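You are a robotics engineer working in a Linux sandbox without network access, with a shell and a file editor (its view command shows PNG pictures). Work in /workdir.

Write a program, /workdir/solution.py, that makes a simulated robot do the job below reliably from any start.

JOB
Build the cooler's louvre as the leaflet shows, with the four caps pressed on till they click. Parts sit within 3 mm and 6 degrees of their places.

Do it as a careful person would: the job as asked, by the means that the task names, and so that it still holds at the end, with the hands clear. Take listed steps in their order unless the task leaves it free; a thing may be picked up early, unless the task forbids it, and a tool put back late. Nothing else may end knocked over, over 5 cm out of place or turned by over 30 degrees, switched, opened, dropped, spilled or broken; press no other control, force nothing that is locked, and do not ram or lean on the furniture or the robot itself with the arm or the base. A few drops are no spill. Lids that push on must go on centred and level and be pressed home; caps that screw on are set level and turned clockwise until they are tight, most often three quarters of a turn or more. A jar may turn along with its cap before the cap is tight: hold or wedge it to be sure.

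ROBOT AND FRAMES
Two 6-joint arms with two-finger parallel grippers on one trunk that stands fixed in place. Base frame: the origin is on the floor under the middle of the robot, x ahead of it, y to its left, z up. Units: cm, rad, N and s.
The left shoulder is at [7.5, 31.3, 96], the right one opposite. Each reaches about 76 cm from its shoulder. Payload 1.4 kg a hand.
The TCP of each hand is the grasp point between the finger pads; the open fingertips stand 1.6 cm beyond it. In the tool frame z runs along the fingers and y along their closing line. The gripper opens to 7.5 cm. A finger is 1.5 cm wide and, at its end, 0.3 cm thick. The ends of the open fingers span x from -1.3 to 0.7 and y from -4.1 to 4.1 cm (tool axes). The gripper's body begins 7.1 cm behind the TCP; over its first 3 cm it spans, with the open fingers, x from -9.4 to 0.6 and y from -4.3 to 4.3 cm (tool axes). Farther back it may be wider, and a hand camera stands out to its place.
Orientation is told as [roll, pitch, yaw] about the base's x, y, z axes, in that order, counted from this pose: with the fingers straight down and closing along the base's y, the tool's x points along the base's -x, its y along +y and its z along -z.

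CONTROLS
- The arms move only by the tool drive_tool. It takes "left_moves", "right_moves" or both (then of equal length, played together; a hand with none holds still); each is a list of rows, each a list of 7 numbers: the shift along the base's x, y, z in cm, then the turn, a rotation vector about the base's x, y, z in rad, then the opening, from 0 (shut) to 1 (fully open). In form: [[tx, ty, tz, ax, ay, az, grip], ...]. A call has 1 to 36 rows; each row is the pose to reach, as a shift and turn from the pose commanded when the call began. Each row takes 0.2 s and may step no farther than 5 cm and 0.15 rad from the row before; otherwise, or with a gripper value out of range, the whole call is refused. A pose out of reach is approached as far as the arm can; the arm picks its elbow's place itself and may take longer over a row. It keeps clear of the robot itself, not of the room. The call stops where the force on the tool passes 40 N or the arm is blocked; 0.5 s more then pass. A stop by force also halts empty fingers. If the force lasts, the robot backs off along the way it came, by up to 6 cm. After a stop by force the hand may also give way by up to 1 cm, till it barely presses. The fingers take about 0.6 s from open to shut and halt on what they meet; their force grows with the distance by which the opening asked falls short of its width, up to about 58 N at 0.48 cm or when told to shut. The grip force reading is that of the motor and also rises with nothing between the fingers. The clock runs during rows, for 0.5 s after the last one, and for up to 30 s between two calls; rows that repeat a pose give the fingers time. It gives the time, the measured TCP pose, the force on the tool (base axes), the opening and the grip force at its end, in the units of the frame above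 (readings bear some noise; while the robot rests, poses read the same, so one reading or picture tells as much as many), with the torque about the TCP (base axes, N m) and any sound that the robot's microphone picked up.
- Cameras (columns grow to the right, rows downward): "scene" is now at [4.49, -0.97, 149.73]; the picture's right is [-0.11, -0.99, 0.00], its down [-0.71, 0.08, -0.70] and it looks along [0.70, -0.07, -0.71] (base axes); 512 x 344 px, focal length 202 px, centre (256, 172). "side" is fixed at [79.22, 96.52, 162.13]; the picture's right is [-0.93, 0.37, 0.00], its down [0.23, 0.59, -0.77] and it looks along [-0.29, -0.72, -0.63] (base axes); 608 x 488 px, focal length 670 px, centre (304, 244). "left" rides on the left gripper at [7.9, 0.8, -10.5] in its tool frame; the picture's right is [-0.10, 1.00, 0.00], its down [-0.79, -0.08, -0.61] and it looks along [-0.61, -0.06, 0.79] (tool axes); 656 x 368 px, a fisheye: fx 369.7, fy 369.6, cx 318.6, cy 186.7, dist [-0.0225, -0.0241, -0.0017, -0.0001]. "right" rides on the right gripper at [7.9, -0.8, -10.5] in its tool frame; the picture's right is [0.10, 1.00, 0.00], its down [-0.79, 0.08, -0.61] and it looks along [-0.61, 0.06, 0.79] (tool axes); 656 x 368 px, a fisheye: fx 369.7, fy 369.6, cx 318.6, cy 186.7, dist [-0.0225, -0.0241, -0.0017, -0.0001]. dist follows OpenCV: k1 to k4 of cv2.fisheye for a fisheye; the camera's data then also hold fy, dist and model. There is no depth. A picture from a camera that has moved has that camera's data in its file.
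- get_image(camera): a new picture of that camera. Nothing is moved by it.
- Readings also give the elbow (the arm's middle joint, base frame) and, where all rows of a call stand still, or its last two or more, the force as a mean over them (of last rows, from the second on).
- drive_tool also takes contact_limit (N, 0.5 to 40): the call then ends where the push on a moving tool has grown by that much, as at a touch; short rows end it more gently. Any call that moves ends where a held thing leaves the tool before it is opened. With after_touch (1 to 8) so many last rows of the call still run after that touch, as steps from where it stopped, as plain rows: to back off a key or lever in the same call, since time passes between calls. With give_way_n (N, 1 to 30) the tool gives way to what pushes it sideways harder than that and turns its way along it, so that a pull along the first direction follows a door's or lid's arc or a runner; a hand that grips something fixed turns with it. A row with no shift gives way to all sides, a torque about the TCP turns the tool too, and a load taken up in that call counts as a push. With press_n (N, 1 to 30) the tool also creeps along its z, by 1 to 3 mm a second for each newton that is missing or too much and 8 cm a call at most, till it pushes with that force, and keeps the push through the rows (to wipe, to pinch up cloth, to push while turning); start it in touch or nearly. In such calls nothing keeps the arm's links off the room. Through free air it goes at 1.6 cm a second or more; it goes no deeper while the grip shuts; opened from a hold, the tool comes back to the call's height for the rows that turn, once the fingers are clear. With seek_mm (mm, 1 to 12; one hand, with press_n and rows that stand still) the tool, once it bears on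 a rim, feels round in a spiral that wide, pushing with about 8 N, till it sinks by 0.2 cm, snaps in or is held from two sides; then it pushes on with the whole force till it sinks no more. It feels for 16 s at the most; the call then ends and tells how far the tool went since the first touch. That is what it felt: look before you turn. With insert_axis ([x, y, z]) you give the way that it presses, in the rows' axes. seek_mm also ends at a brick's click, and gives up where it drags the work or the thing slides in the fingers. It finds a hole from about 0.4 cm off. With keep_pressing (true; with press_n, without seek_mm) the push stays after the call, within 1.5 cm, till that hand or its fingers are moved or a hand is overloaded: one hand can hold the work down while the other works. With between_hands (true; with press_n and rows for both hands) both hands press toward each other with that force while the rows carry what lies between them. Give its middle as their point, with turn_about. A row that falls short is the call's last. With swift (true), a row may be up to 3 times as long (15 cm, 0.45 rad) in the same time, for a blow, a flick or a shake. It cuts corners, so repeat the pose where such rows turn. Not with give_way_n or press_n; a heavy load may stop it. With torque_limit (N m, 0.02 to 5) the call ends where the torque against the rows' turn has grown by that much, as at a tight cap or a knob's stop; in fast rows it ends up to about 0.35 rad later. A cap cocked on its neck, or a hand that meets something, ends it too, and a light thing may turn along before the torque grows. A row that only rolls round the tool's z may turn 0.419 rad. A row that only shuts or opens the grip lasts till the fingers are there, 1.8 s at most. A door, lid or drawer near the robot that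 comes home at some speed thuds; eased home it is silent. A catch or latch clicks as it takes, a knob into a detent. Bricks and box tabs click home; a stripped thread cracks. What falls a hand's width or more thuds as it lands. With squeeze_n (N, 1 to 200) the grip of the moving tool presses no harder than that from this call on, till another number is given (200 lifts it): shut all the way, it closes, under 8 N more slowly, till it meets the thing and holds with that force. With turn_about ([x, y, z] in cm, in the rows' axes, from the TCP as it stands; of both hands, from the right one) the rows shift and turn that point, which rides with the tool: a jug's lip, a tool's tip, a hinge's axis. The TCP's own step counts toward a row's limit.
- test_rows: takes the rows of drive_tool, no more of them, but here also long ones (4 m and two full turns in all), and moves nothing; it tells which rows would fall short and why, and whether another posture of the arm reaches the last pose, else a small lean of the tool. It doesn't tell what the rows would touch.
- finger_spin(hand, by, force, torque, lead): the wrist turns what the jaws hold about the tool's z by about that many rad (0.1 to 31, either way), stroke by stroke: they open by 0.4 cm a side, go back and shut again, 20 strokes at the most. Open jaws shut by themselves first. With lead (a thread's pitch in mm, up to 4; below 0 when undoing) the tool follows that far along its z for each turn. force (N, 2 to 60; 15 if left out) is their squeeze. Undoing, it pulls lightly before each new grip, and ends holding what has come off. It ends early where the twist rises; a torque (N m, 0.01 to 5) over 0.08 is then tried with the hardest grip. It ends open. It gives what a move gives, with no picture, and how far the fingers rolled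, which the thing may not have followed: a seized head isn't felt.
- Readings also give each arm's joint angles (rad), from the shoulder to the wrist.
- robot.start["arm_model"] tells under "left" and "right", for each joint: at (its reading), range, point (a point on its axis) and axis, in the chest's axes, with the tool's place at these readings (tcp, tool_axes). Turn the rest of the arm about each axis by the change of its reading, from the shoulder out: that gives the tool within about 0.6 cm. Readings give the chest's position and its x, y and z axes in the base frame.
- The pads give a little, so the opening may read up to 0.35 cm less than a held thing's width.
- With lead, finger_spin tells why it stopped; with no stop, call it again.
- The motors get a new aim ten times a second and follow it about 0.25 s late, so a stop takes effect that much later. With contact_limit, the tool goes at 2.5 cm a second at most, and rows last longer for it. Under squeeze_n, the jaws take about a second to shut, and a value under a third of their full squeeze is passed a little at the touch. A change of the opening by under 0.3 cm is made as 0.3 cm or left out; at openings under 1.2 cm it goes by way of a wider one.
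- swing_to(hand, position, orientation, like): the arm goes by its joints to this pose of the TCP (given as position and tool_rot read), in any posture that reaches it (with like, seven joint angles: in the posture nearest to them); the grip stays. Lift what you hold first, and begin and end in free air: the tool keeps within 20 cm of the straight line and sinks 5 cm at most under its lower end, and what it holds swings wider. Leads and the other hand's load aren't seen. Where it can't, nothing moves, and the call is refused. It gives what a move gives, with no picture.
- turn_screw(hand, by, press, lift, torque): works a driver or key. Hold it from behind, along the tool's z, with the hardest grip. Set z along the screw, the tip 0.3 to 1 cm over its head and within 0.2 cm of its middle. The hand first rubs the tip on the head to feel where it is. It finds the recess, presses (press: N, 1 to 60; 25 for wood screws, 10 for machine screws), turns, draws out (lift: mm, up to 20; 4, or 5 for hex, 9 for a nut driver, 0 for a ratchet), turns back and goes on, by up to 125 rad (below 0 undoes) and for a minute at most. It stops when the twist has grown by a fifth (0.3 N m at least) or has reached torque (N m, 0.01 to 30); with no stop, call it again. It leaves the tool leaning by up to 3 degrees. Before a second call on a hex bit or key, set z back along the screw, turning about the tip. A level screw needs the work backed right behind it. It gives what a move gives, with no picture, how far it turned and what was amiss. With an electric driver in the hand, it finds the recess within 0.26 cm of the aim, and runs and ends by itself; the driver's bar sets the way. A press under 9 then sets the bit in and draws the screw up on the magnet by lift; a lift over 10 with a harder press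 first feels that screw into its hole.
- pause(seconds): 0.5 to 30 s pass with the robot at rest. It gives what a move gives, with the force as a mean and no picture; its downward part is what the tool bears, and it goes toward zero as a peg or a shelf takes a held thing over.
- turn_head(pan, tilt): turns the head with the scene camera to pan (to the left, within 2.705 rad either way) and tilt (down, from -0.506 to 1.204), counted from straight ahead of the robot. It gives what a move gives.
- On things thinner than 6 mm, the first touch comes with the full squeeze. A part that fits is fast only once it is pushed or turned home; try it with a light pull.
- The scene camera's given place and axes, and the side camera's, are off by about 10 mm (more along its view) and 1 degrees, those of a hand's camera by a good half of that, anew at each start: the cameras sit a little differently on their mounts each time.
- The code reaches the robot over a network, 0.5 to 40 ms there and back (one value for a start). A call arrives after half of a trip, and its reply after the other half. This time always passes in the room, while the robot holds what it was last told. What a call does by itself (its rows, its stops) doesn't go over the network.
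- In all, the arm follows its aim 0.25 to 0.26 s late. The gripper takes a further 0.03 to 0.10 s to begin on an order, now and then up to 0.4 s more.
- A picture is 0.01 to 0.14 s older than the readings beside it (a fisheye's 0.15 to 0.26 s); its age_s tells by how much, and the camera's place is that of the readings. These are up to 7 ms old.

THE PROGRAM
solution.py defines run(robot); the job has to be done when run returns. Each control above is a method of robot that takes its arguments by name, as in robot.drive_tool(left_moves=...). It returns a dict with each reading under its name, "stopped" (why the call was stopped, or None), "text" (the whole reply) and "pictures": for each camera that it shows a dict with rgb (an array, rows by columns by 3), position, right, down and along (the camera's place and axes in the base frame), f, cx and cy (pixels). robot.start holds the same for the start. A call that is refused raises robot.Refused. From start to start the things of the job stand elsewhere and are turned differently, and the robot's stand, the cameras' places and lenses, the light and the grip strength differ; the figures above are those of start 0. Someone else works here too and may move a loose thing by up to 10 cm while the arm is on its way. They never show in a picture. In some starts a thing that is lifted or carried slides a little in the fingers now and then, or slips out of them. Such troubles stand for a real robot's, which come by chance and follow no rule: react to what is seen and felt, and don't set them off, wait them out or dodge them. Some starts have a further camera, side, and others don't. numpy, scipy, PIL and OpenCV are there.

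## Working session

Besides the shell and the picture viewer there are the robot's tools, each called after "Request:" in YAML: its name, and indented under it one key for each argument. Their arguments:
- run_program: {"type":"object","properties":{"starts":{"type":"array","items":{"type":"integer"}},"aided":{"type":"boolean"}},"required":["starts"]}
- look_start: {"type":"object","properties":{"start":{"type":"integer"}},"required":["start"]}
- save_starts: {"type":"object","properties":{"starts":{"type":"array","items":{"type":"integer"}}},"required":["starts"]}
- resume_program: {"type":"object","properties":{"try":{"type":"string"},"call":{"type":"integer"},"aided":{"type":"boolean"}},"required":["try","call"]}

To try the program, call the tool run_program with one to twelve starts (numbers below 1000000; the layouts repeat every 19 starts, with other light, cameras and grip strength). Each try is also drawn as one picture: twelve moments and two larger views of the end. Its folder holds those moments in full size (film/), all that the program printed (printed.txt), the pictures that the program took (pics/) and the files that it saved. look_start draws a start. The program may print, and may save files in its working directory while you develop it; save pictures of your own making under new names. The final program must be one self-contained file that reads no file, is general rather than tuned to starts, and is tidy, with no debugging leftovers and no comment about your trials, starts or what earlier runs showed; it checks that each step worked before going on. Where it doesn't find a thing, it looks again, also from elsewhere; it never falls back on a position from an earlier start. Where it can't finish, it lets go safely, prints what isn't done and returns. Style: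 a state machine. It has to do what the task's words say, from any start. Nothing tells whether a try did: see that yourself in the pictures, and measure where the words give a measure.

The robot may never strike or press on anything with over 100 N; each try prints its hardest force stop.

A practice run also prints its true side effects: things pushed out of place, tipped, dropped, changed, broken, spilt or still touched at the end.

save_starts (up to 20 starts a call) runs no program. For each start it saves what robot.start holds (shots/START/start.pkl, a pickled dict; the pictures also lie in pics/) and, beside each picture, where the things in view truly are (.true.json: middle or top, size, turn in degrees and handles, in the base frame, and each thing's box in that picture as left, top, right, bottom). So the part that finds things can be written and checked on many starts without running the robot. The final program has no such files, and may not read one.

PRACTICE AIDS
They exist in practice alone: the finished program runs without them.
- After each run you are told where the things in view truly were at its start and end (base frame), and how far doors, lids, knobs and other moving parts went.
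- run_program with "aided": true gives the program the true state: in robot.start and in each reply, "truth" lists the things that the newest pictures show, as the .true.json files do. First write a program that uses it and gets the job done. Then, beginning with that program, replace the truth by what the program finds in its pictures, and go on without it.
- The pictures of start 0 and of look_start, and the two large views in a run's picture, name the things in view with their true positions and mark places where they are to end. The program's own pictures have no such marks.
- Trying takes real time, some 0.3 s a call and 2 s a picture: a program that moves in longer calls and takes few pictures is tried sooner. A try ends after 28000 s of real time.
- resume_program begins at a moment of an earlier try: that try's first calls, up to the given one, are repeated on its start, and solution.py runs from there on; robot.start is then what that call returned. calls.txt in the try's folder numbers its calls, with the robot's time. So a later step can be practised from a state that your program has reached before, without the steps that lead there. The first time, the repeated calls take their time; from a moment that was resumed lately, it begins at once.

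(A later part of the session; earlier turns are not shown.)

```bash
cd /workdir && cat src/e_kin.py src/f_parts.py src/g_hand.py
```

```text
# ---------------------------------------------------------------- kinematics of an arm

BASES = {"left": np.array([6.0, 30.0, 96.0]), "right": np.array([6.0, -30.0, 96.0])}
SHOULDER, UPPER, FORE, LINK = 2.0, 26.4, np.hypot(24.5, 6.0), 7.4
WRIST_TO_TCP = np.array([4.4, 0.0, 16.63])
# Joints: heading, shoulder, elbow (0 is straight), wrist pitch, wrist yaw, roll.
LOWEST = np.array([-2.5, -1.536, 0.0, -1.296, -1.536, -2.059])
HIGHEST = np.array([2.5, 2.059, 2.8, 1.776, 1.536, 2.059])


def about(axis, angles):
    """Rotations about a coordinate axis, one for each angle."""
    i, j = (axis + 1) % 3, (axis + 2) % 3
    rot = np.zeros(np.shape(angles) + (3, 3))
    rot[..., axis, axis] = 1
    rot[..., i, i] = rot[..., j, j] = np.cos(angles)
    rot[..., j, i] = np.sin(angles)
    rot[..., i, j] = -rot[..., j, i]
    return rot


def poses(positions, rots):
    T = np.zeros(np.shape(rots)[:-2] + (4, 4))
    T[..., :3, :3], T[..., :3, 3], T[..., 3, 3] = rots, positions, 1
    return T


def skeleton(side, joints):
    """The places of shoulder, elbow and the two wrist joints."""
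    slopes = np.cumsum(joints[..., 1:4], -1)
    lengths = np.array([UPPER, FORE, LINK])
    out, up = (np.insert(np.cumsum(lengths * f(slopes), -1), 0, 0, -1) for f in (np.sin, np.cos))
    heading = joints[..., :1]
    return BASES[side] + np.stack([(out + SHOULDER) * np.cos(heading), (out + SHOULDER) * np.sin(heading), up], -1)


def forward(side, joints):
    q = np.moveaxis(joints, -1, 0)
    rots = about(2, q[0]) @ about(1, q[1] + q[2] + q[3] - np.pi) @ about(0, q[4]) @ about(2, q[5]) @ DOWN
    return poses(skeleton(side, joints)[..., 3, :] + rots @ WRIST_TO_TCP, rots)


def inverse(side, T, bend=0.0):
    """The joints for tool poses, with at least that bend of the elbow, and the arm's reach to spare in cm."""
    wrist = T[..., :3, 3] - T[..., :3, :3] @ WRIST_TO_TCP - BASES[side]
    heading = np.arctan2(wrist[..., 1], wrist[..., 0])
    M = about(2, -heading) @ T[..., :3, :3] @ DOWN
    pitch = np.arctan2(M[..., 0, 2], M[..., 2, 2])
    out = np.hypot(wrist[..., 0], wrist[..., 1]) - SHOULDER + LINK * np.sin(pitch)
    up = wrist[..., 2] + LINK * np.cos(pitch)
    distance = np.hypot(out, up)
    elbow = np.arccos(np.clip((distance ** 2 - UPPER ** 2 - FORE ** 2) / (2 * UPPER * FORE), -1, np.cos(bend)))
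    shoulder = np.arctan2(out, up) - np.arctan2(FORE * np.sin(elbow), UPPER + FORE * np.cos(elbow))
    joints = np.stack([heading, shoulder, elbow, pitch + np.pi - shoulder - elbow,
                       -np.arcsin(np.clip(M[..., 1, 2], -1, 1)), np.arctan2(M[..., 1, 0], M[..., 1, 1])], -1)
    return joints, UPPER + FORE - distance


def jacobian(side, joints):
    """Shift (cm) and turn of the tool in the base's axes per radian of each joint, a row a joint."""
    T = forward(side, joints)
    return np.array([change(T, moved) / 1e-5 for moved in forward(side, joints + 1e-5 * np.eye(6))])


# ---------------------------------------------------------------- the parts (cm, each from the middle of its foot)

SIDES = (1, -1)
SLOTS = (np.arange(8) - 3.5) * 2.8      # the vanes' places along the frame
RAIL, RAIL_TOP = 7.5, 3.9               # the rails' middle lines, across the frame, and their height
POST, POST_TOP = 12.2, 6.1              # the posts' places along the rails, and their height
PIN = 2.6                               # the height of a vane's pins over its foot
HANG = 0.75                             # the height of a seated vane's foot in the frame
BOARD = 0.6                             # the jig's board under the frame
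TABLE_GUESS = 74.0                      # where the search for the frame begins
HALF_TURN = level((0, 0, 0), np.pi)


class Kind:
    """A sort of thing: shape and colour for pictures, boxes to keep clear of, and its foot's height at rest."""

    def __init__(self, name, shape, colour, boxes, foot):
        self.name, self.shape, self.colour, self.foot = name, shape, colour, foot
        boxes = np.sort(np.array(boxes, float), axis=1)
        self.middles, self.halves = boxes.mean(1), (boxes[:, 1] - boxes[:, 0]) / 2
        self.hull = box(boxes[:, 0].min(0), boxes[:, 1].max(0))
        self.axis = np.eye(3)[np.argmax(self.hull[-1] - self.hull[0])]
        self.sight_points = grid(*(a + (b - a) * np.array([0, 0.04, 0.15, 0.5, 0.85, 0.96, 1] if b - a > 6 else [0, 1])
                                   for a, b in zip(*self.hull[[0, -1]])))
        self.skin = np.vstack([grid(*(np.linspace(a, b, int((b - a) / 2.5) + 2) for a, b in zip(*ends)))
                               for ends in boxes])

    def distance(self, points):
        out = np.abs(points[:, None] - self.middles) - self.halves
        return (np.linalg.norm(np.maximum(out, 0), axis=2) + np.minimum(out.max(2), 0)).min(1)


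def frame_kind():
    blocks, rods = [], []
    boxes = [((-15.0, -9.8, -BOARD), (15.0, 9.8, 0.0))]
    for s in SIDES:
        blocks.append(box((-13.4, s * 6.8, 0), (13.4, s * 8.2, 3.1)))
        for a, b in zip(np.r_[-13.4, SLOTS + 0.31], np.r_[SLOTS - 0.31, 13.4]):
            first = [(a, RAIL_TOP)] if a == -13.4 else [(a, RAIL_TOP - 0.2), (a + 0.2, RAIL_TOP)]
            last = [(b, RAIL_TOP)] if b == 13.4 else [(b, RAIL_TOP - 0.2), (b - 0.2, RAIL_TOP)]
            blocks.append(prism([(a, 3.1), (b, 3.1)] + first + last, 1, s * 6.8, s * 8.2))
        blocks.append(box((s * 12.4, -6.8, 0), (s * 13.4, 6.8, 3.5)))
        rods += [((t * POST, s * RAIL, RAIL_TOP), (t * POST, s * RAIL, POST_TOP - 0.12), 0.275) for t in SIDES]
        boxes += [((-13.4, s * 6.8, 0), (13.4, s * 8.2, RAIL_TOP)), ((s * 12.4, -8.2, 0), (s * 13.4, 8.2, 3.5)),
                  ((-15.0, s * 8.2, 0), (15.0, s * 9.8, 1.1)), ((s * 13.4, -9.8, 0), (s * 15.0, 9.8, 1.1))]
        boxes += [((t * POST - 0.3, s * RAIL - 0.3, 0), (t * POST + 0.3, s * RAIL + 0.3, POST_TOP)) for t in SIDES]
    return Kind("frame", Shape(blocks, rods, pitch=0.25), "grey", boxes, BOARD)


def vane_kind():
    blocks = [box((-0.15, -6.62, 0), (0.15, 6.62, 1.8))]
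    blocks += [prism([(s * 0.7, 1.8), (s * 6.62, 1.8), (s * 6.62, 3.4), (s * 0.9, 3.4), (s * 0.7, 3.2)], 0, -0.15, 0.15)
               for s in SIDES]
    rods = [((0, s * 6.62, PIN), (0, s * 8.1, PIN), 0.27) for s in SIDES]
    boxes = [((-0.15, -6.6, 0), (0.15, 6.6, 3.4)), ((-0.25, -8.1, 2.35), (0.25, 8.1, 2.85))]
    return Kind("vane", Shape(blocks, rods, pitch=0.15), "cream", boxes, 0.6)


def link_kind():
    body, knob = ((-10.8, -0.6, 0), (10.8, 0.6, 2.0)), ((-0.95, -0.55, 2.0), (0.95, 0.55, 4.2))
    blocks = [box((-10.8, -0.6, 0.8), body[1]), box(*knob)]
    blocks += [box((a, -0.6, 0), (b, 0.6, 0.8)) for a, b in zip(np.r_[-10.8, SLOTS + 0.2], np.r_[SLOTS - 0.2, 10.8])]
    return Kind("link bar", Shape(blocks), "orange", [body, knob], 0.0)


def strip_kind():
    body = (-13.0, -0.7, 0), (13.0, 0.7, 1.0)
    shape = Shape([box((-12.985, -0.685, 0.015), (12.985, 0.685, 0.985))], rings=[((s * POST, 0, 1.0), EZ, 0.32) for s in SIDES], pitch=0.12)
    shape.core = grid(span(12, 1.0), [0.0], [0.5])
    return Kind("keeper strip", shape, "blue", [body], 1.2)


FRAME, VANE, LINK_BAR, STRIP = frame_kind(), vane_kind(), link_kind(), strip_kind()
CAP = Kind("cap", Shape([], [((0, 0, 0), (0, 0, 1.43), 0.8)], pitch=0.1), "black",
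           [((-0.75, -0.75, 0), (0.75, 0.75, 1.6))], 0.0)
LOUVRE = Kind("louvre", None, None, [((-13.4, -8.2, 0), (13.4, 8.2, 5.2))], BOARD)
STAND = Kind("vane stand", None, None, [((-11.5, -5.0, 0), (11.5, 5.0, 1.5))], 0.0)
REST = Kind("strip rest", None, None,
            [((s * 6.5, -4.5, 0), (s * 7.5, 4.5, 1.2)) for s in SIDES] + [((-7, -0.5, 0), (7, 0.5, 1.2))], 0.0)
TRUNK = Kind("robot's trunk", None, None, [((-20, -60, 60), (16.2, 60, 86.4)), ((-6, -6, 86), (6, 6, 150))] +
             [((0, s * 23.7, 86), (12.4, s * 36.3, 98.2)) for s in SIDES], 0.0)


# ---------------------------------------------------------------- the gripper (tool axes)

FULL = 7.5                              # the widest opening
# A finger's cross-sections: z, how far it reaches back along x, and its thickness.
FINGER = np.array([(1.6, -0.6, 0.15), (1.3, -1.3, 0.2), (-1.04, -2.94, 0.62), (-5.13, -5.8, 2.32), (-6.0, -6.4, 2.32)])
FRONT = 0.68
CAMERA = np.array([8.4, 0.0, -12.6])    # the middle of its housing
FINGER_SHAPES = [Shape([np.vstack([box((back, 0, z), (FRONT, s * thick, z)) for z, back, thick in sections])
                        for sections in (FINGER[:3], FINGER[2:])], pitch=9) for s in SIDES]
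CARRIAGE_SHAPE = Shape([box((-9.4, -6.2, -9.0), (0.75, 6.2, -5.9))], pitch=9)
BODY_SHAPE = Shape([], [((-4.4, 0, -8.0), (-4.4, 0, -22.0), 4.2), ((0, 0, -12.0), (9.0, 0, -10.5), 1.3)], pitch=9)


def finger_edges(width):
    """The edges of the fingers that their own camera sees plainly."""
    lines = [((FRONT, 0.2, 1.28), (FRONT, 0.58, -0.83), 16), ((FRONT, 0.72, -1.286), (FRONT, 2.066, -4.516), 24),
             ((FRONT, 0.045, 1.6), (FRONT, 0.1, 1.6), 2)]
    if width > 3:
        lines.append(((-1.7, 0.006, 0.76), (-4.783, 0.048, -3.72), 24))
    return Wire([((a + EY * width / 2) * [1, s, 1], (b + EY * width / 2) * [1, s, 1], n)
                 for a, b, n in lines for s in SIDES])


# ---------------------------------------------------------------- an arm with its gripper and camera

RUN_UP = np.array([0.022, 0.03, 0.024, -0.034, -0.034, 0.026])       # more than friction and backlash take up
# A way's last rows: the share of the run-up still to go, and the share of the descent made.
ENDING = np.array([[1, 1, 0.65, 0.35, 0.15, 0.04, 0, 0, 0, 0, 0, 0], [0, 0, 0, 0, 0.1, 0.25, 0.45, 0.65, 0.8, 0.92, 1, 1]])
STIFFNESS = np.array([80.0, 80.0, 80.0, 15.0, 15.0, 15.0])           # N m per radian


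class Trouble(Exception):
    """A step did not work."""


class Lost(Trouble):
    """A thing is not where it was thought to be."""

    def __init__(self, thing, what):
        super().__init__(f"the {thing.kind.name} {what}")
        self.thing = thing


def off_trunk(T):
    """The room between the hand's camera and the robot's trunk, for poses of the tool as they are read."""
    return TRUNK.distance(apply(T, CAMERA[None]).reshape(-1, 3)).reshape(T.shape[:-2]) - 2.3


class ArmModel:
    """How the true arms depart from their readings, learnt from sightings of the frame.

    For each arm: six joint offsets, two sags and a shift; for both: the trunk's shift and turn."""

    MEAN = [0, 0.003, -0.015, 0.02, 0, 0, 0.008, 0.003, 0, 0, 0]
    SIGMA = [0.015, 0.012, 0.02, 0.03, 0.03, 0.06, 0.008, 0.01, 0.25, 0.25, 0.25]
    PLAY = np.array([0.15, 0.15, 0.15, 0.008, 0.008, 0.008])         # what the model leaves over

    def __init__(self):
        self.x = np.r_[self.MEAN, self.MEAN, np.zeros(4)]
        self.doubt = np.diag(np.r_[self.SIGMA, self.SIGMA, 4, 4, 2, 0.06] ** 2)

    @staticmethod
    def _terms(side, joints, x):
        own = x[:11] if side == "left" else x[11:22]
        lean = np.sin(np.cumsum(joints[..., 1:4], -1))
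        offsets = own[:6] + 0 * joints
        offsets[..., 1] += own[6] * (lean @ [1.0, 0.7, 0.2] - 1.2)
        offsets[..., 3] += own[7] * lean[..., 2]
        return offsets, level(x[22:25] + own[8:], x[25])

    def pose_at(self, side, joints, x=None):
        """The tool's true poses for these readings of the joints."""
        offsets, trunk = self._terms(side, joints, self.x if x is None else x)
        return trunk @ forward(side, joints + offsets)

    def bones(self, side, joints):
        offsets, trunk = self._terms(side, joints, self.x)
        return apply(trunk, skeleton(side, joints + offsets))

    def joints_for(self, side, T):
        """The joints' readings for true poses, and the room to spare in cm (negative out of reach)."""
        joints, spare = inverse(side, inv(self._terms(side, np.zeros(6), self.x)[1]) @ T)
        joints = joints - self._terms(side, joints, self.x)[0]
        room = np.minimum(joints - LOWEST, HIGHEST - joints)[..., [0, 1, 3, 4, 5]].min(-1)
        return joints, np.min([spare, 25 * (room - 0.04), off_trunk(forward(side, joints)) - 0.8], axis=0)

    def learn(self, side, joints, T, covariance):
        """Takes in that the tool truly stood at T at these readings."""
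        x = self.x
        for _ in range(2):
            back = inv(self.pose_at(side, joints, x))
            rates = np.array([step_of(back @ self.pose_at(side, joints, x + 1e-5 * e)) for e in np.eye(len(x))]).T / 1e-5
            spread = rates @ self.doubt @ rates.T + covariance + np.diag(self.PLAY ** 2)
            gain = self.doubt @ rates.T @ np.linalg.inv(spread)
            x = self.x + gain @ (step_of(back @ T) + rates @ (x - self.x))
        self.x = x
        self.doubt += np.diag((0.02 * np.r_[self.SIGMA, self.SIGMA, np.zeros(4)]) ** 2) - gain @ rates @ self.doubt


def gripper_sights(picture, T, width):
    """A gripper as things that hide, with T the tool's pose in the camera's axes."""
    fingers = [Sight(picture, shape, T @ pose(EY * s * width / 2), False, 0.1) for s, shape in zip(SIDES, FINGER_SHAPES)]
    return fingers + [Sight(picture, CARRIAGE_SHAPE, T, False, 0.1)]


class View:
    """A picture with the joints, the tool's pose and the opening that go with it."""

    def __init__(self, hand, data):
        self.hand, self.picture = hand, Picture(data)
        self.joints, self.tool, self.width = hand.joints, hand.T, hand.width
        self._free = None

    @property
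    def camera(self):
        return self.tool @ self.hand.mount

    def gripper(self):
        """The camera's own gripper, as things that hide."""
        return gripper_sights(self.picture, inv(self.hand.mount), self.width)

    def beside(self, sights, margin):
        """For each pixel, 1 if it lies beside these shapes, else 0."""
        size = self.picture.size
        rays = 200 * self.picture.rays(grid(np.arange(1.5, size[1], 4), np.arange(1.5, size[0], 4))[:, ::-1])
        clear = np.prod([np.ones(len(rays))] + [~sight.hides(rays, margin) for sight in sights], 0)
        return cv2.resize(np.float32(clear).reshape(size[::-1] // 4), None, fx=4, fy=4)

    def free(self, pixels):
        """Whether pixels lie in the picture and beside the gripper."""
        if self._free is None:
            self._free = self.beside(self.gripper(), 0.2)
        return (self.picture.sample(self._free, pixels) > 0.99) & self.picture.inside(pixels)


class Hand:
    """T is the tool's true pose as best known; aim is the pose that the robot was last told;
    clicked: whether the last catch that was heard took, rather than let go."""

    def __init__(self, robot, side, model):
        self.robot, self.side, self.model = robot, side, model
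        self.residual, self.lag = np.eye(4), np.zeros(6)
        self.opening, self.load, self.parked, self.clicked = FULL, None, False, False
        self.take(robot.start)
        self.aim = self.read
        data = robot.start["pictures"][side]
        axes = Rotation.from_matrix(np.transpose([data["right"], data["down"], data["along"]])).as_matrix()
        self.mount = inv(self.read) @ pose(data["position"], axes)
        self.first_view = View(self, data)

    def take(self, reply):
        def reading(name):
            return np.array(reply[f"{self.side}_{name}"])

        self.reply = reply
        self.read = pose(reading("position"), Rotation.from_euler("xyz", reading("tool_rot")).as_matrix() @ DOWN)
        self.joints = inverse(self.side, self.read)[0]
        self.width = float(reading("width"))
        self.force = reading("mean force" if f"{self.side}_mean force" in reply else "wrist_force")  #D
        for sound in re.findall("snap|click|pop", str(reply.get("heard"))):
            self.clicked = sound != "pop"

    # ------------------------------------------------------------ readings against truth

    def pose_at(self, joints):
        return self.model.pose_at(self.side, joints)

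    def joints_for(self, T):
        return self.model.joints_for(self.side, T)

    @property
    def T(self):
        return self.pose_at(self.joints) @ self.residual

    def calibrate(self, views):
        """Finds the camera's place on the hand from the fingers' edges."""
        wires = [finger_edges(view.width) for view in views]

        def scene(x):
            return [Sight(view.picture, wire, inv(self.mount @ nudge(x))) for view, wire in zip(views, wires)]

        x = np.zeros(6)
        for steps, blur in ((((1.6, 0.16), (1.2, 0.12), (2.4, 0.4)), 3.0), (((0.3, 0.05), (0.2, 0.04), (0.6, 0.15)), 0.8)):
            offsets = grid(*(span(*s) for s in steps), [0], [0], [0])
            x = x + offsets[np.argmax(search(scene, x, offsets, blur))]
        fit = Fit(scene, [0.6, 0.6, 1.0, 0.008, 0.008, 0.008], x, reaches=(6, 5, 4, 3, 2, 2))
        if fit.quality > 0.35:
            self.mount = self.mount @ nudge(fit.x)
        return fit.quality

    # ------------------------------------------------------------ pictures

    def view(self):
        return View(self, self.robot.get_image(camera=self.side)["pictures"][self.side])

    # ------------------------------------------------------------ moving

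    def play(self, rows, openings=None, **options):
        """Sends poses as rows; False if the robot stopped short."""
        openings = np.broadcast_to(self.opening if openings is None else openings, len(rows))
        for first in range(0, len(rows), 36):
            part = slice(first, first + 36)
            moves = [[*change(self.aim, T).tolist(), float(w / FULL)] for T, w in zip(rows[part], openings[part])]
            self.take(self.robot.drive_tool(**{f"{self.side}_moves": moves}, **options))
            self.aim, self.opening = rows[part][-1], float(openings[part][-1])
            short = re.search(r"row (\d+): .*short by ([\d.]+) cm and ([\d.]+) rad", self.reply["text"])
            if short or self.reply["stopped"]: note("STOP", self.side, self.reply["stopped"], short and short[0])  #D
            if self.reply["stopped"]:
                self.aim = self.read
                if self.load and "left the tool" in self.reply["stopped"]:
                    raise Lost(self.load, "slipped out of the fingers")
                return False
            if short:
                row = rows[part][int(short[1]) - 1]
                toward = unit(change(row, self.read).reshape(2, 3))
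                self.aim = changed(row, np.r_[toward[0] * float(short[2]), toward[1] * float(short[3])])
                return False
        return True

    def _aim_for(self, T):
        """The joints to ask for, so that the tool truly comes to rest at T."""
        read = forward(self.side, self.joints_for(T @ inv(self.residual))[0])
        return np.clip(inverse(self.side, changed(read, self.lag), 0.13)[0], LOWEST + 0.01, HIGHEST - 0.01)

    def _rows(self, stations, pace):
        """Rows from the present aim through joint stations, easing in and out, pace cm a row at most."""
        stations = np.vstack([inverse(self.side, self.aim)[0], stations])
        dense = np.vstack([np.linspace(a, b, 12, endpoint=False) for a, b in zip(stations, stations[1:])] + [stations[-1]])
        T = forward(self.side, dense)
        steps = np.maximum(np.linalg.norm(np.diff(T[:, :3, 3], axis=0), axis=1),
                           25 * np.linalg.norm(np.diff(T[:, :3, :3], axis=0), axis=(1, 2))) + 1e-6
        way = np.r_[0, np.cumsum(steps)]
        count = int(way[-1] / pace) + 1
        speed = np.minimum(1, (np.minimum(np.arange(count + 2), np.arange(count + 2)[::-1]) + 1) / 2.5)
        marks = np.cumsum(speed) / speed.sum() * way[-1]
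        return np.array([np.interp(marks, way, column) for column in dense.T]).T

    def settle(self, T, via=(), opening=None, drop=0.0):
        """Goes to T by way of joint stations, the last `drop` cm straight down. Every joint ends its way in
        the same sense each time, so that friction and backlash leave the same lag, which is allowed for.
        An arm that is blocked goes back the way it came."""
        top, goal = self._aim_for(shifted(T, drop * EZ)), self._aim_for(T)
        if drop and self.T[2, 3] < T[2, 3] + drop - 0.3:
            via = [top]
        behind, down = ENDING[:, :None if drop else 7]
        ending = np.clip(top - np.outer(behind, RUN_UP) + np.outer(down, goal - top), LOWEST + 0.005, HIGHEST - 0.005)
        way = np.vstack([self.joints, self._rows([*via, ending[0]], 4.0), ending[1:]])
        done = self.play(forward(self.side, way[1:]), opening)
        if not done and (self.reply["stopped"] or "would meet" in self.reply["text"]):
            reached = np.argmin(np.linalg.norm(way - self.joints, axis=1))
            self.play(forward(self.side, self._rows(way[max(reached - 1, 0)::-1], 3.0)))
        lag = change(self.read, self.aim)
        if done and np.linalg.norm(lag[:3]) < 1.6:
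            news = lag - self.lag
            self.lag = self.lag + news * (1.0 if np.linalg.norm(news[:3]) > 0.45 else 0.45)
        return done

    def home(self, T, points, tolerance, drop):
        """Settles at T again and again, till the readings put the points (tool axes) close enough."""
        for attempt in range(8):
            self.settle(T, drop=drop)
            miss = np.abs(apply(self.T, points) - apply(T, points)).max(0)
            if miss[:2].max() < tolerance * (1 + attempt / 8) and miss[2] < 0.18:
                break
        note("home", attempt + 1, miss)  #D

    def press(self, force):
        """Asks each joint for as much more as it gives under that downward force (N)."""
        joints = inverse(self.side, self.aim)[0]
        more = jacobian(self.side, self.joints)[:, 2] * -force / 100 / STIFFNESS
        count = int(abs(force) / 2.5) + 1
        return self.play(forward(self.side, joints + np.outer(np.minimum(np.arange(1, count + 3) / count, 1), more)))

    def slide(self, T, pace=0.5, opening=None):
        """Goes to T in a straight line."""
        start = self.aim
        step = change(start, forward(self.side, self._aim_for(T)))
        count = int(max(np.linalg.norm(step[:3]), 30 * np.linalg.norm(step[3:])) / pace) + 1
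        return self.play([changed(start, step * min(1, k / count)) for k in range(1, count + 2)], opening)

    def follow(self, T):
        """Goes straight to T in short steps, each allowing for the lag that the last one left; False if it is held up."""
        start, step = self.T, change(self.T, T)
        count = int(np.linalg.norm(step[:3]) / 0.7) + 1
        for k in range(1, count + 1):
            if not self.slide(changed(start, step * k / count), 0.3) or gap(self.read, self.aim) > 2.5:
                return False
            self.lag = change(self.read, self.aim)
        return True

    def grip(self, opening, **options):
        return self.play([self.aim] * 2, opening, **options)
```

```bash
cd /workdir && cat src/h_world.py
```

```text
# ---------------------------------------------------------------- what is where

CAMERA_SIGMA = np.array([0.3, 0.3, 0.3, 0.012, 0.012, 0.012])
AT_REST = np.array([0.4, 0.4, 0.08, 0.006, 0.006, 0.02])
TUMBLED = np.array([0.4, 0.4, 0.4, 0.03, 0.03, 0.03])
ASKEW = np.array([0.5, 0.5, 0.2, 0.015, 0.04, 0.04])
IN_HAND = np.array([0.15, 0.15, 0.15, 0.03, 0.03, 0.03])
LET_GO = np.array([0.1, 0.1, 0.15, 0.015, 0.03, 0.01])
CAP_IN_HAND = np.array([0.15, 0.15, 0.15, 0.012, 0.012, 0.012])
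ROUND = np.array([1, 1, 1, 1, 1, 1e-3])                                       # a cap's turn doesn't matter
LANDMARK = {FRAME: 1.0, VANE: 0.2, LINK_BAR: 0.3, STRIP: 0.5, CAP: 0.3}       # how far a seated part is trusted


class Thing:
    """T is its pose; while a hand holds it, grip is its pose in the tool's axes. A fallen one may lie anyhow."""

    def __init__(self, kind, T, place=None):
        self.kind, self._T, self.place = kind, T, place
        self.hand = self.grip = None
        self.misses, self.fallen = 0, False

    @property
    def T(self):
        return self.hand.T @ self.grip if self.hand else self._T

    @T.setter
    def T(self, T):
        if self.hand:
            self.grip = inv(self.hand.T) @ T
        self._T = T

    @property
    def seated(self):
        return getattr(self.place, "seat", False)

    def held_by(self, hand):
        T = self.T
        if self.hand:
            self.hand.load = None
        self.hand = hand
        if hand:
            hand.load = self
        self.T = T


class Observation:
    """Fits the frame and the loose things (thing: sigma) to pictures that were taken together."""

    def __init__(self, world, views, loose, anchored=True, wide=1.0):
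        self.world, self.views, self.loose = world, views, list(loose)
        self.shown = [t for t in world.things if t.kind.shape] + [t for t in loose if t not in world.things]
        self.poses = {thing: thing.T for thing in self.shown}
        self.landmarks = [t for t in self.shown if t is world.frame or t.seated and t not in loose]
        self.tools = {hand: hand.T for hand in world.hands}
        doubts = [sigma * (ROUND if thing.kind is CAP else 1) for thing, sigma in loose.items()]
        self.sigma = np.concatenate([CAMERA_SIGMA * wide] * len(views) + doubts)
        x = np.zeros(len(self.sigma))
        self.anchors = set()
        for n in range(len(views) if anchored and world.frame else 0):
            x = self._anchor(x, n)
        self.fit, self.plainness = None, -np.inf
        self._try(self._homed(x, 0))
        for attempt in range(6 * bool(loose)):
            self._try(self._homed(x, attempt) if attempt else x)
            if all(quality > 0.7 or points < 25 for quality, points in (self.seen(t, [v]) for t in loose for v in views)):
                break
        for n, thing in enumerate(self.loose, len(views)):
            shift = self._lengthwise(thing) if len(views) > 1 and thing.kind is not CAP else 0
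            if np.linalg.norm(shift) > 0.12:
                x = self.fit.x.copy()
                x[6 * n:6 * n + 3] += shift
                self.sigma[6 * n:6 * n + 3] += 2 * np.abs(shift)
                self._try(x, 0.0)
        self.x = self.fit.x

    def _homed(self, x, seed):
        """x with each loose thing brought roughly onto the pictures; with a seed, from a chance pose near its own."""
        for n, thing in enumerate(self.loose, len(self.views)):
            sigma, used = self._block(n), {(view, thing) for view in self.views}
            if not (self.anchors or thing.hand):
                sigma[6 * n:6 * n + 6] = np.hypot(sigma[6 * n:6 * n + 6], self.sigma[:6])
            if seed:
                x, sigma = x + sigma * np.random.default_rng(seed).standard_normal(len(x)), 0.5 * sigma
            x = home_in(lambda y: self.scene(y, used), x, sigma, 1500 if seed else 4000)
        return x

    def _try(self, x, gain=0.03):
        """Fits from x on; the new fit is kept if the loose things show more plainly by it."""
        before, used = self.fit, self.anchors | {(view, thing) for view in self.views for thing in self.loose}
        self.fit = Fit(lambda y: self.scene(y, used), self.sigma, x)
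        strain = ((self.fit.x / self.sigma)[6 * len(self.views):] ** 2).sum()
        plainness = sum(self.seen(thing)[0] + 0.3 * self.colour(thing) for thing in self.loose) - 0.004 * strain
        self.tries = getattr(self, "tries", []) + [(plainness, self.fit.x)]  #D
        if plainness > self.plainness + gain:
            self.plainness = plainness
        else:
            self.fit = before

    def _lengthwise(self, thing):
        """How far along its length a long thing lies from its fit, as told by its ends."""
        shifts = span(1.8, 0.04)
        score = sum(sight.ends_score(self.fit.sights, thing.kind.axis, shifts) for sight in self.sights_of(thing))
        plain = score.max() > 1.15 * score[len(shifts) // 2] + 6
        return plain * shifts[np.argmax(score)] * thing.kind.axis

    def sights_of(self, thing):
        return [sight for sight in self.fit.sights if sight.used and sight.key[1] is thing]

    def _block(self, n):
        return self.sigma * (np.arange(len(self.sigma)) // 6 == n)

    def _anchor(self, x, n):
        """Sets one camera by the frame and what sits in it, if enough of them shows."""
        used = {(self.views[n], thing) for thing in self.landmarks}
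        sights = self.scene(x, used)
        if sum(len(sight.outline(sights)[0]) for sight in sights if sight.used) < 90:
            return x
        block = np.eye(len(x))[6 * n:6 * n + 6]
        rest, best = x - block.T @ block @ x, None
        for scale in (1, 3):
            found = home_in(lambda y: self.scene(y, used), x, self._block(n) * scale, 4000 * scale)
            fit = Fit(lambda y: self.scene(rest + y @ block, used), self.sigma[:6] * scale, block @ found, (5, 4, 3))
            best = max(fit, best or fit, key=lambda fit: fit.quality)
            if best.quality > 0.58:
                break
        if best.quality < 0.42:
            return x
        self.anchors |= used
        return rest + best.x @ block

    def tool(self, view, x=None):
        n = self.views.index(view)
        return view.tool @ nudge((self.x if x is None else x)[6 * n:6 * n + 6])

    def pose(self, thing, x=None):
        x = self.x if x is None else x
        T = self.poses[thing]
        for view in self.views:
            if thing.hand is view.hand:
                T = self.tool(view, x) @ thing.grip
        if thing in self.loose:
            n, pivot = len(self.views) + self.loose.index(thing), 0.75 * thing.kind.hull[-1, 2] * EZ
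            T = T @ pose(pivot) @ nudge(x[6 * n:6 * n + 6]) @ pose(-pivot)
        return T

    def scene(self, x, used):
        sights = []
        placed = {thing: self.pose(thing, x) for thing in self.shown}
        tools = {**self.tools, **{view.hand: self.tool(view, x) for view in self.views}}
        for view in self.views:
            back = inv(self.tool(view, x) @ view.hand.mount)
            for thing, T in placed.items():
                look = (None, LANDMARK[thing.kind]) if thing in self.landmarks else (thing.kind.colour, 1.0)
                sights.append(Sight(view.picture, thing.kind.shape, back @ T, (view, thing) in used, 0.03, *look))
                sights[-1].key = view, thing
            sights += view.gripper()
            other = self.world.other(view.hand)
            if view.joints is view.hand.joints:
                sights += gripper_sights(view.picture, back @ tools[other], other.width)
                sights.append(Sight(view.picture, BODY_SHAPE, back @ tools[other], False, 0.2))
        return sights

    def seen(self, thing, views=None):
        """The share of a thing's visible edges that were found, and how many edge points are visible."""
        pick = [getattr(s, "key", None) in [(view, thing) for view in views or self.views] for s in self.fit.sights]
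        count = self.fit.count[pick].sum()
        return self.fit.match[pick] @ self.fit.count[pick] / max(count, 1), count

    def colour(self, thing, halo=0.0):
        """How well the thing's inside shows its colour; with halo, a ring of that radius about its middle."""
        values = [[]]
        for sight in self.sights_of(thing):
            points = sight.shape.core
            if halo:
                middle = points.mean(0)
                points = Shape.circle(middle, inv(sight.T)[:3, 3] - middle, halo, np.arange(24) * np.pi / 12)[0]
            points = points[sight.in_view(points, self.fit.sights)]
            if len(points):
                values.append(sight.picture.sample(sight.picture.likeness(thing.kind.colour), sight.pixels(points)))
        values = np.concatenate(values)
        return values.mean() if len(values) else 0.0

    def shows(self, thing):
        """Whether the thing is plainly there where it was fitted: by edges and colour, or, as colours
        tell little in shade, by its edges alone if it was expected there."""
        (quality, points), colour = self.seen(thing), self.colour(thing)
        plain = quality > 0.45 and colour - (2.5 * self.colour(thing, 1.8) if thing.kind is CAP else 0) > 0.4
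        expected = quality > 0.55 and thing in self.world.things and (thing.kind is not CAP or colour > 0.4)
        return points > 25 and (plain or expected)

    def adopt(self, things=None):
        """Takes the fitted poses as the truth about the hands and these things."""
        found = {thing: self.pose(thing) for thing in (self.loose if things is None else things)}
        for n, view in enumerate(self.views):
            hand, T = view.hand, self.tool(view)
            if self.seen(self.world.frame, [view])[1] > 150 and self.seen(self.world.frame, [view])[0] > 0.45:
                hand.model.learn(hand.side, view.joints, T, self.fit.covariance[6 * n:6 * n + 6, 6 * n:6 * n + 6])
            if view.joints is hand.joints:
                hand.residual = inv(hand.pose_at(hand.joints)) @ T
        for thing, T in found.items():
            thing.T = T


class World:
    def __init__(self, robot):
        model = ArmModel()
        self.hands = [Hand(robot, side, model) for side in ("left", "right")]
        self.things, self.lost, self.frame, self.bench = [], [], None, None

    @property
    def table(self):
        return self.frame.T[2, 3] - BOARD

    def all(self, kind):
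        return [thing for thing in self.things if thing.kind is kind]

    def forget(self, thing):
        """Strikes out a thing that is not where it was thought to be."""
        thing.held_by(None)
        self.things.remove(thing)
        self.lost.append(thing)

    def other(self, hand):
        return self.hands[hand is self.hands[0]]

    def resting(self, kind, place, yaw):
        return level([place[0], place[1], self.table + kind.foot], yaw)
```

```bash
cd /workdir && cat src/i_find.py
```

```text
# ---------------------------------------------------------------- finding things on the table

CELL = 0.4
MAP_X, MAP_Y = np.arange(22, 88, CELL), np.arange(-80, 76, CELL)
FRAME_BLOCK = Shape([box((-13.7, -8.5, 0), (13.7, 8.5, 4.2))], pitch=9)
ROUGH = np.array([0.8, 0.8, 0.25, 0.01, 0.01, 0.04])
ROLLS = {VANE: (0, 60, -60, 90, -90), STRIP: (0, 90), LINK_BAR: (0, 90, -90)}       # how long things lie after a fall


def top_view(views, colour, height, frame=None, shares=None):
    """The pictures' likeness to a colour, or a share of it for each, laid on a level plane,
    and which cells they show (past the frame, if given)."""
    cells = grid(MAP_X, MAP_Y, [height]).reshape(len(MAP_X), len(MAP_Y), 3)
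    total, weight = np.zeros((2,) + cells.shape[:2], np.float32)
    for view in views:
        seen = apply(inv(view.camera), cells)
        pixels = view.picture.project(seen)
        shown = (view.free(pixels) & (seen[..., 2] > 1)) * (30 / np.linalg.norm(seen, axis=-1)) ** 3
        if frame:
            back = inv(frame.T)
            shown *= ~FRAME_BLOCK.hides(apply(back, view.camera[:3, 3]), apply(back, cells.reshape(-1, 3)), 0.0).reshape(shown.shape)
        total += shown * view.picture.sample(view.picture.likeness(colour) * (shares[view] if shares else 1), pixels)
        weight += shown
    return total / np.maximum(weight, 1e-6), np.float32(weight > 0.03)


def on_map(image, points):
    cells = np.round((points[..., :2] - [MAP_X[0], MAP_Y[0]]) / CELL).astype(int)
    i, j = np.moveaxis(np.clip(cells, 0, np.array(image.shape) - 1), -1, 0)
    return image[i, j]


def mean_under(image, kernel):
    return cv2.filter2D(image, -1, np.float32(kernel / np.abs(kernel).sum()), borderType=cv2.BORDER_CONSTANT)


def peaks(score, size, step, count, least):
    """The best places and turns by score(u, v), a map for a window whose cells lie at (u, v)."""
    steps, yaws = span(size, CELL), np.arange(0, np.pi, step)
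    scores = [score(*(grid(steps, steps) @ turn(EZ * yaw)[:2, :2]).T.reshape(2, len(steps), -1)) for yaw in yaws]
    best, which = np.max(scores, 0), np.argmax(scores, 0)
    tops = np.argwhere((best == ndimage.maximum_filter(best, 7)) & (best > least))
    return [(np.array([MAP_X[i], MAP_Y[j]]), yaws[which[i, j]]) for i, j in tops[np.argsort(-best[tuple(tops.T)])[:count]]]


def patches(views, colour, height, half, count, wall=99.0, rim=(1.0, 2.4), step=3 * DEG, within=1):
    """The likeliest places and turns of a rectangle (half sizes) that stands out from a rim around it."""
    likeness, shown = top_view(views, colour, height)

    def score(u, v):
        out = np.maximum(np.abs(u) - half[0], np.abs(v) - half[1])
        apart = np.maximum(out, -out - wall)
        inner, outer = (mean_under(likeness * shown, mask) * (1 + slack) / (mean_under(shown, mask) + slack)
                        for mask, slack in ((1.0 * (apart <= 0), 0.5), (1.0 * (apart > rim[0]) * (apart < rim[1]), 0.05)))
        return (inner - outer) * within

    return peaks(score, np.hypot(*half) + rim[1], step, count, 0.15)


class Bench:
    """Maps of the table top: how far each cell lies within its edge, and how high the leaflet stands there."""

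    def __init__(self, world, views):
        def largest(mask):
            labels = ndimage.label(mask)[0]
            return labels == np.argmax(np.bincount(labels.ravel(), minlength=2)[1:]) + 1

        def rounded(mask, operation, size):
            disc = cv2.getStructuringElement(cv2.MORPH_ELLIPSE, (int(size / CELL) | 1,) * 2)
            return cv2.morphologyEx(np.uint8(mask), operation, disc) > 0

        self.away = world.frame.T[:3, 1] * np.sign(world.frame.T[0, 1])
        wood = np.prod(top_view(views, "wood", world.table), 0)
        white = np.prod(top_view(views, "white", world.table, world.frame), 0)
        cells = grid(MAP_X, MAP_Y, [world.table]).reshape(len(MAP_X), len(MAP_Y), 3)
        along, across, _ = np.moveaxis(apply(inv(world.frame.T), cells), -1, 0)
        behind = (across * np.sign(world.frame.T[0, 1]) > 10) & (np.abs(along) < 45)
        card = largest(rounded(rounded(white > 0.5, cv2.MORPH_CLOSE, 3) & behind, cv2.MORPH_OPEN, 5))
        card = rounded(card, cv2.MORPH_CLOSE, 15)
        self.leaflet = (ndimage.distance_transform_edt(~card) - ndimage.distance_transform_edt(card)) * CELL
        jig = (np.abs(along) < 16) & (np.abs(across - 2 * np.sign(world.frame.T[0, 1])) < 13)
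        top = rounded(rounded(wood > 0.4, cv2.MORPH_OPEN, 1.5) | jig | card, cv2.MORPH_CLOSE, 7)
        self.inside = ndimage.distance_transform_edt(largest(ndimage.binary_fill_holes(top))) * CELL

    def off_leaflet(self, points, table):
        """About the distance of points from the leaflet, which leans away from its foot."""
        return on_map(self.leaflet, points - 0.3 * (points[..., 2:] - table) * self.away)


def best_views(world, views, kind, T, count):
    """The views that show most of a thing there, and largest."""
    def worth(view):
        seen = apply(inv(view.camera) @ T, kind.skin)
        free = view.free(view.picture.project(seen)) & (seen[:, 2] > 1)
        for thing in world.things:
            if thing.kind.shape and thing.kind is not kind and free.any():
                free[free] = ~Sight(view.picture, thing.kind.shape, inv(view.camera) @ thing.T).hides(seen[free])
        return free.mean() ** 2 / np.linalg.norm(seen.mean(0))

    worths = np.array([worth(view) for view in views])
    return [views[n] for n in np.argsort(-worths)[:count] if worths[n] > 0.3 * worths.max()]


def match(view, kind, members, guess, sigma, tries):
    """Fits a rigid group of things of one kind to a picture; gives the fit and the group's pose."""
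    hidden = view.gripper()

    def scene(x):
        T = inv(view.camera) @ guess @ nudge(x)
        return [Sight(view.picture, kind.shape, T @ member) for member in members] + hidden

    fit = Fit(scene, 2 * sigma, home_in(scene, np.zeros(6), sigma, tries), reaches=(8, 6, 5, 4, 3, 2, 2, 1.5))
    return fit, guess @ nudge(fit.x)


def find_frame(world, views):
    """Looks for the frame in one hand's pictures, and sets that arm's model by it."""
    height = world.table if world.frame else TABLE_GUESS
    sigma = np.array([1.2, 1.2, 1.0, 0.04, 0.04, 0.04])
    for place, yaw in patches(views, "grey", height + 2.5, (13.4, 8.6), 6, wall=2.6, rim=(1.2, 3.0)):
        guess = level([*place, height + BOARD], yaw)
        for view in best_views(world, views, FRAME, guess, 2):
            fit, T = match(view, FRAME, [np.eye(4)], guess, sigma, 20000)
            if fit.count[0] < 300 or fit.quality < 0.58:
                continue
            if world.frame is None:
                world.frame = Thing(FRAME, level(T[:3, 3], wrap(yaw_of(T) + np.pi / 2, np.pi) - np.pi / 2))
                world.things.append(world.frame)
            if T[:3, 0] @ world.frame.T[:3, 0] < 0:
                T = T @ HALF_TURN
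            view.hand.model.learn(view.hand.side, view.joints, world.frame.T @ inv(T) @ view.tool, np.zeros((6, 6)))
            return True
    return False


def anchor(world, views):
    """Sets each picture's place by the frame where it shows, else by the arm's model."""
    for view in views:
        view.tool = view.hand.pose_at(view.joints)
        seen = Observation(world, [view], {})
        seen.adopt()
        view.tool = seen.tool(view)


def find_stand(world, views, slots, old=None):
    """The pose of the stand, near the old one if given, by the vanes at those places along it; None if it is not seen."""
    members = [pose(x * EX) for x in slots]
    middle, half = np.mean(slots), np.ptp(slots) / 2 + 1.4
    white = np.prod(top_view(views, "cream", world.table + 3.2), 0)
    cells, heading = grid(MAP_X, MAP_Y, [world.table]), yaw_of(old.T) if old else 0.0
    within = (world.bench.leaflet.ravel() > 3) & (FRAME.distance(apply(inv(world.frame.T), cells)) > 3)
    if old:
        within &= np.linalg.norm(cells - apply(old.T, middle * EX), axis=1) < 13

    def stripes(u, v):
        window = (np.abs(u) < half) * (np.abs(v) < 6.6)
        waves = (mean_under(white, window * f(2 * np.pi * u / 2.8)) for f in (np.cos, np.sin))
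        return np.hypot(*waves) * within.reshape(white.shape)

    def fitted(view, guess, scale):
        fit, T = match(view, VANE, members, guess, scale * np.array([1.0, 0.8, 0.25, 0.01, 0.01, 0.05]), int(3000 * scale))
        return fit.match.sum() / len(slots) * (fit.count.sum() > 80 * len(slots)), T

    best, found = 0.55, None
    for place, yaw in peaks(stripes, np.hypot(half, 6.6), 3 * DEG, 5, 0.02):
        guess = world.resting(VANE, place, heading + wrap(yaw - heading, np.pi)) @ pose(-middle * EX)
        for view in best_views(world, views, STAND, guess, 2):
            quality, T = fitted(view, guess, 1.0)
            while quality > 0.35:
                beside = max((fitted(view, T @ pose(s * 2.8 * EX), 0.15) for s in SIDES), key=lambda pair: pair[0])
                if beside[0] <= quality:
                    break
                quality, T = beside
            note("  stand", T[:2, 3], quality)  #D
            if quality > best:
                best, found = quality + 0.05, world.resting(STAND, T[:3, 3], yaw_of(T))
    return found


def guesses(world, views, kind):
    """Poses at which a missing thing of a kind may lie."""
    within = (world.bench.inside > 0.8) & (world.bench.leaflet > -0.5)
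    if kind is VANE:
        racks = [stand.T @ pose(VANE.foot * EZ) for stand in world.all(STAND)] + [world.frame.T @ pose(HANG * EZ)]
        return [rack @ pose(x * EX) for rack in racks for x in SLOTS]
    if kind is CAP:
        places = [p for view in views for p in patches([view], "black", world.table + 0.8, (0.7, 0.7), 12, step=4, within=within)]
    else:
        places = patches(views, kind.colour, world.table + kind.foot + 1.0, (kind.hull[-1, 0], 0.9), 6, within=within)
    return [world.resting(kind, place, yaw) for place, yaw in places]


def strays(world, views, kind):
    """Cells of the room over the table, and how much of a kind's colour shows in each: near where such a thing
    was lost, in no broad sheet, and most where no known thing accounts for it."""
    shares = {view: (1 + view.beside([Sight(view.picture, kind.shape, inv(view.camera) @ t.T) for t in world.all(kind)], 0.3))
              * (1 - view.picture.likeness("grey")) / 2 for view in views}
    heights = world.table + np.arange(-0.2, 8.5, CELL)
    cells = grid(MAP_X, MAP_Y, heights)
    layers = [np.prod(top_view(views, kind.colour, height, shares=shares), 0) for height in heights]
    values = np.stack([ndimage.white_tophat(layer, int(6 / CELL)) for layer in layers], -1).ravel()
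    values *= cdist(cells[:, :2], [thing.T[:2, 3] for thing in world.lost if thing.kind is kind]).min(1) < 14 + kind.hull.max()
    values *= (cells[:, 2] > world.table) * (on_map(world.bench.inside, cells) > 1) * (world.bench.off_leaflet(cells, world.table) > 1.5)
    for thing in world.things:
        values[values > 0.1] *= thing.kind.distance(apply(inv(thing.T), cells[values > 0.1])) > 0
    return cells, values


def fallen_guesses(world, views, kind):
    """Poses of a thing that may lie anyhow: chance ones, bettered step by step till they lie in its colour."""
    cells, values = strays(world, views, kind)
    volume = values.reshape(len(MAP_X), len(MAP_Y), -1)
    lying = pose(rot=turn(np.cross(kind.axis, EX) * np.pi / 2)) @ pose(-kind.shape.core.mean(0))
    random, found = np.random.default_rng(0), []

    def placed(x):
        return poses(x[:, :3], about(2, x[:, 3]) @ about(1, x[:, 4]) @ about(0, roll * DEG)) @ lying

    def score(x):
        places = (apply(placed(x), kind.shape.core) - cells[0]) / CELL
        return ndimage.map_coordinates(volume, places.T, order=1).mean(0) - 0.1 * np.abs(x[:, 4])

    for roll in ROLLS[kind] * bool((values > 0.25).any()):
        x = np.c_[random.choice(cells[values > 0.25], 20000), random.uniform(1, 1 + np.pi, 20000), np.zeros(20000)]
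        scores = score(x)
        for scale in np.geomspace(1, 0.1, 60):
            trial = x + scale * np.array([1, 1, 1, 0.15, 0.15]) * random.standard_normal(x.shape)
            x, scores = np.where((score(trial) > scores)[:, None], trial, x), np.maximum(score(trial), scores)
            best = np.argsort(-scores)[:max(len(x) * 4 // 5, 500)]
            x, scores = x[best], scores[best]
        firsts = ~np.tril(cdist(x[:, :2], x[:, :2]) < 3, -1).any(1) & (scores > 0.15)
        note("  fallen", kind.name, roll, x[firsts][:3], scores[firsts][:3])  #D
        found += list(placed(x[firsts][:3]))
    return found


def fit_fallen(world, views, kind, guess):
    """How plainly the pictures show a thing that lies about as guessed, and that thing."""
    thing = Thing(kind, guess)
    seen = Observation(world, views, {thing: TUMBLED + np.r_[0.3 * kind.axis, 0.1 * kind.axis]}, anchored=False, wide=0.4)
    T = seen.pose(thing)
    height = apply(T, kind.shape.corners)[:, 2].min() - world.table
    thing.T, thing.fallen = shifted(T, max(-height, 0) * EZ), abs(T[2, 2]) < 0.997 or height > kind.foot + 0.4
    note("  fit", kind.name, T[:3, 3], T[2, :3], seen.seen(thing), seen.colour(thing))  #D
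    canted = 0 if kind is VANE else np.abs(T[2, 1:3]).min()
    return (seen.seen(thing)[0] - 0.4 * canted) * (seen.shows(thing) and plausible(world, thing, room=0.1)), thing


def find_loose(world, views, kind, count):
    """Up to count things of a kind that are not yet known, the plainest first."""
    found, tried = {}, []
    for guess in guesses(world, views, kind):
        thing = Thing(kind, guess)
        if any(np.linalg.norm(guess - T) < 0.8 for T in tried) or not plausible(world, thing):
            continue
        tried.append(guess)
        chosen = best_views(world, views, kind, guess, 3 if kind is CAP else 2)
        if len(chosen) < (2 if kind is CAP else 1):
            continue
        seen = Observation(world, chosen, {thing: ASKEW if kind is VANE else ROUGH}, anchored=False, wide=0.4)
        thing.T = slid(guess, seen.pose(thing))
        quality, points = seen.seen(thing)
        thing.misses = sum(t.kind is kind and gap(t.T, thing.T) < 1.5 for t in world.lost)
        plainness = quality + 0.3 * seen.colour(thing) - 0.15 * thing.misses
        note("  try", kind.name, guess[:3, 3], guess[2, 2], seen.pose(thing)[:3, 3], quality, points, plainness) if world.lost else 0  #D
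        astray = kind is VANE and abs((inv(guess) @ thing.T)[0, 3]) > 0.8
        if seen.shows(thing) and points > 80 and plainness > 0.6 and not astray:
            found[thing] = plainness
            tried.append(thing.T)
            thing.note = f"q{quality:.2f}/{points} c{seen.colour(thing):.2f}"  #D
    kept = []
    for thing in sorted(found, key=found.get, reverse=True):
        kept += [thing] * plausible(world, thing, kept)
    return kept[:count]


def plausible(world, thing, others=(), room=0.45):
    """Whether a thing would be within the arms' range and in nothing else."""
    middle = thing.kind.hull.mean(0)
    if min(np.linalg.norm(thing.T[:2, 3] - base[:2]) for base in BASES.values()) > 80:
        return False
    spine = apply(thing.T, middle * np.array([[1, 1, 1], [1, 1, 1.8]]))
    return all(other.kind.distance(apply(inv(other.T), spine)).min() > room
               for other in (*world.things, *others) if other.kind is not REST)
```

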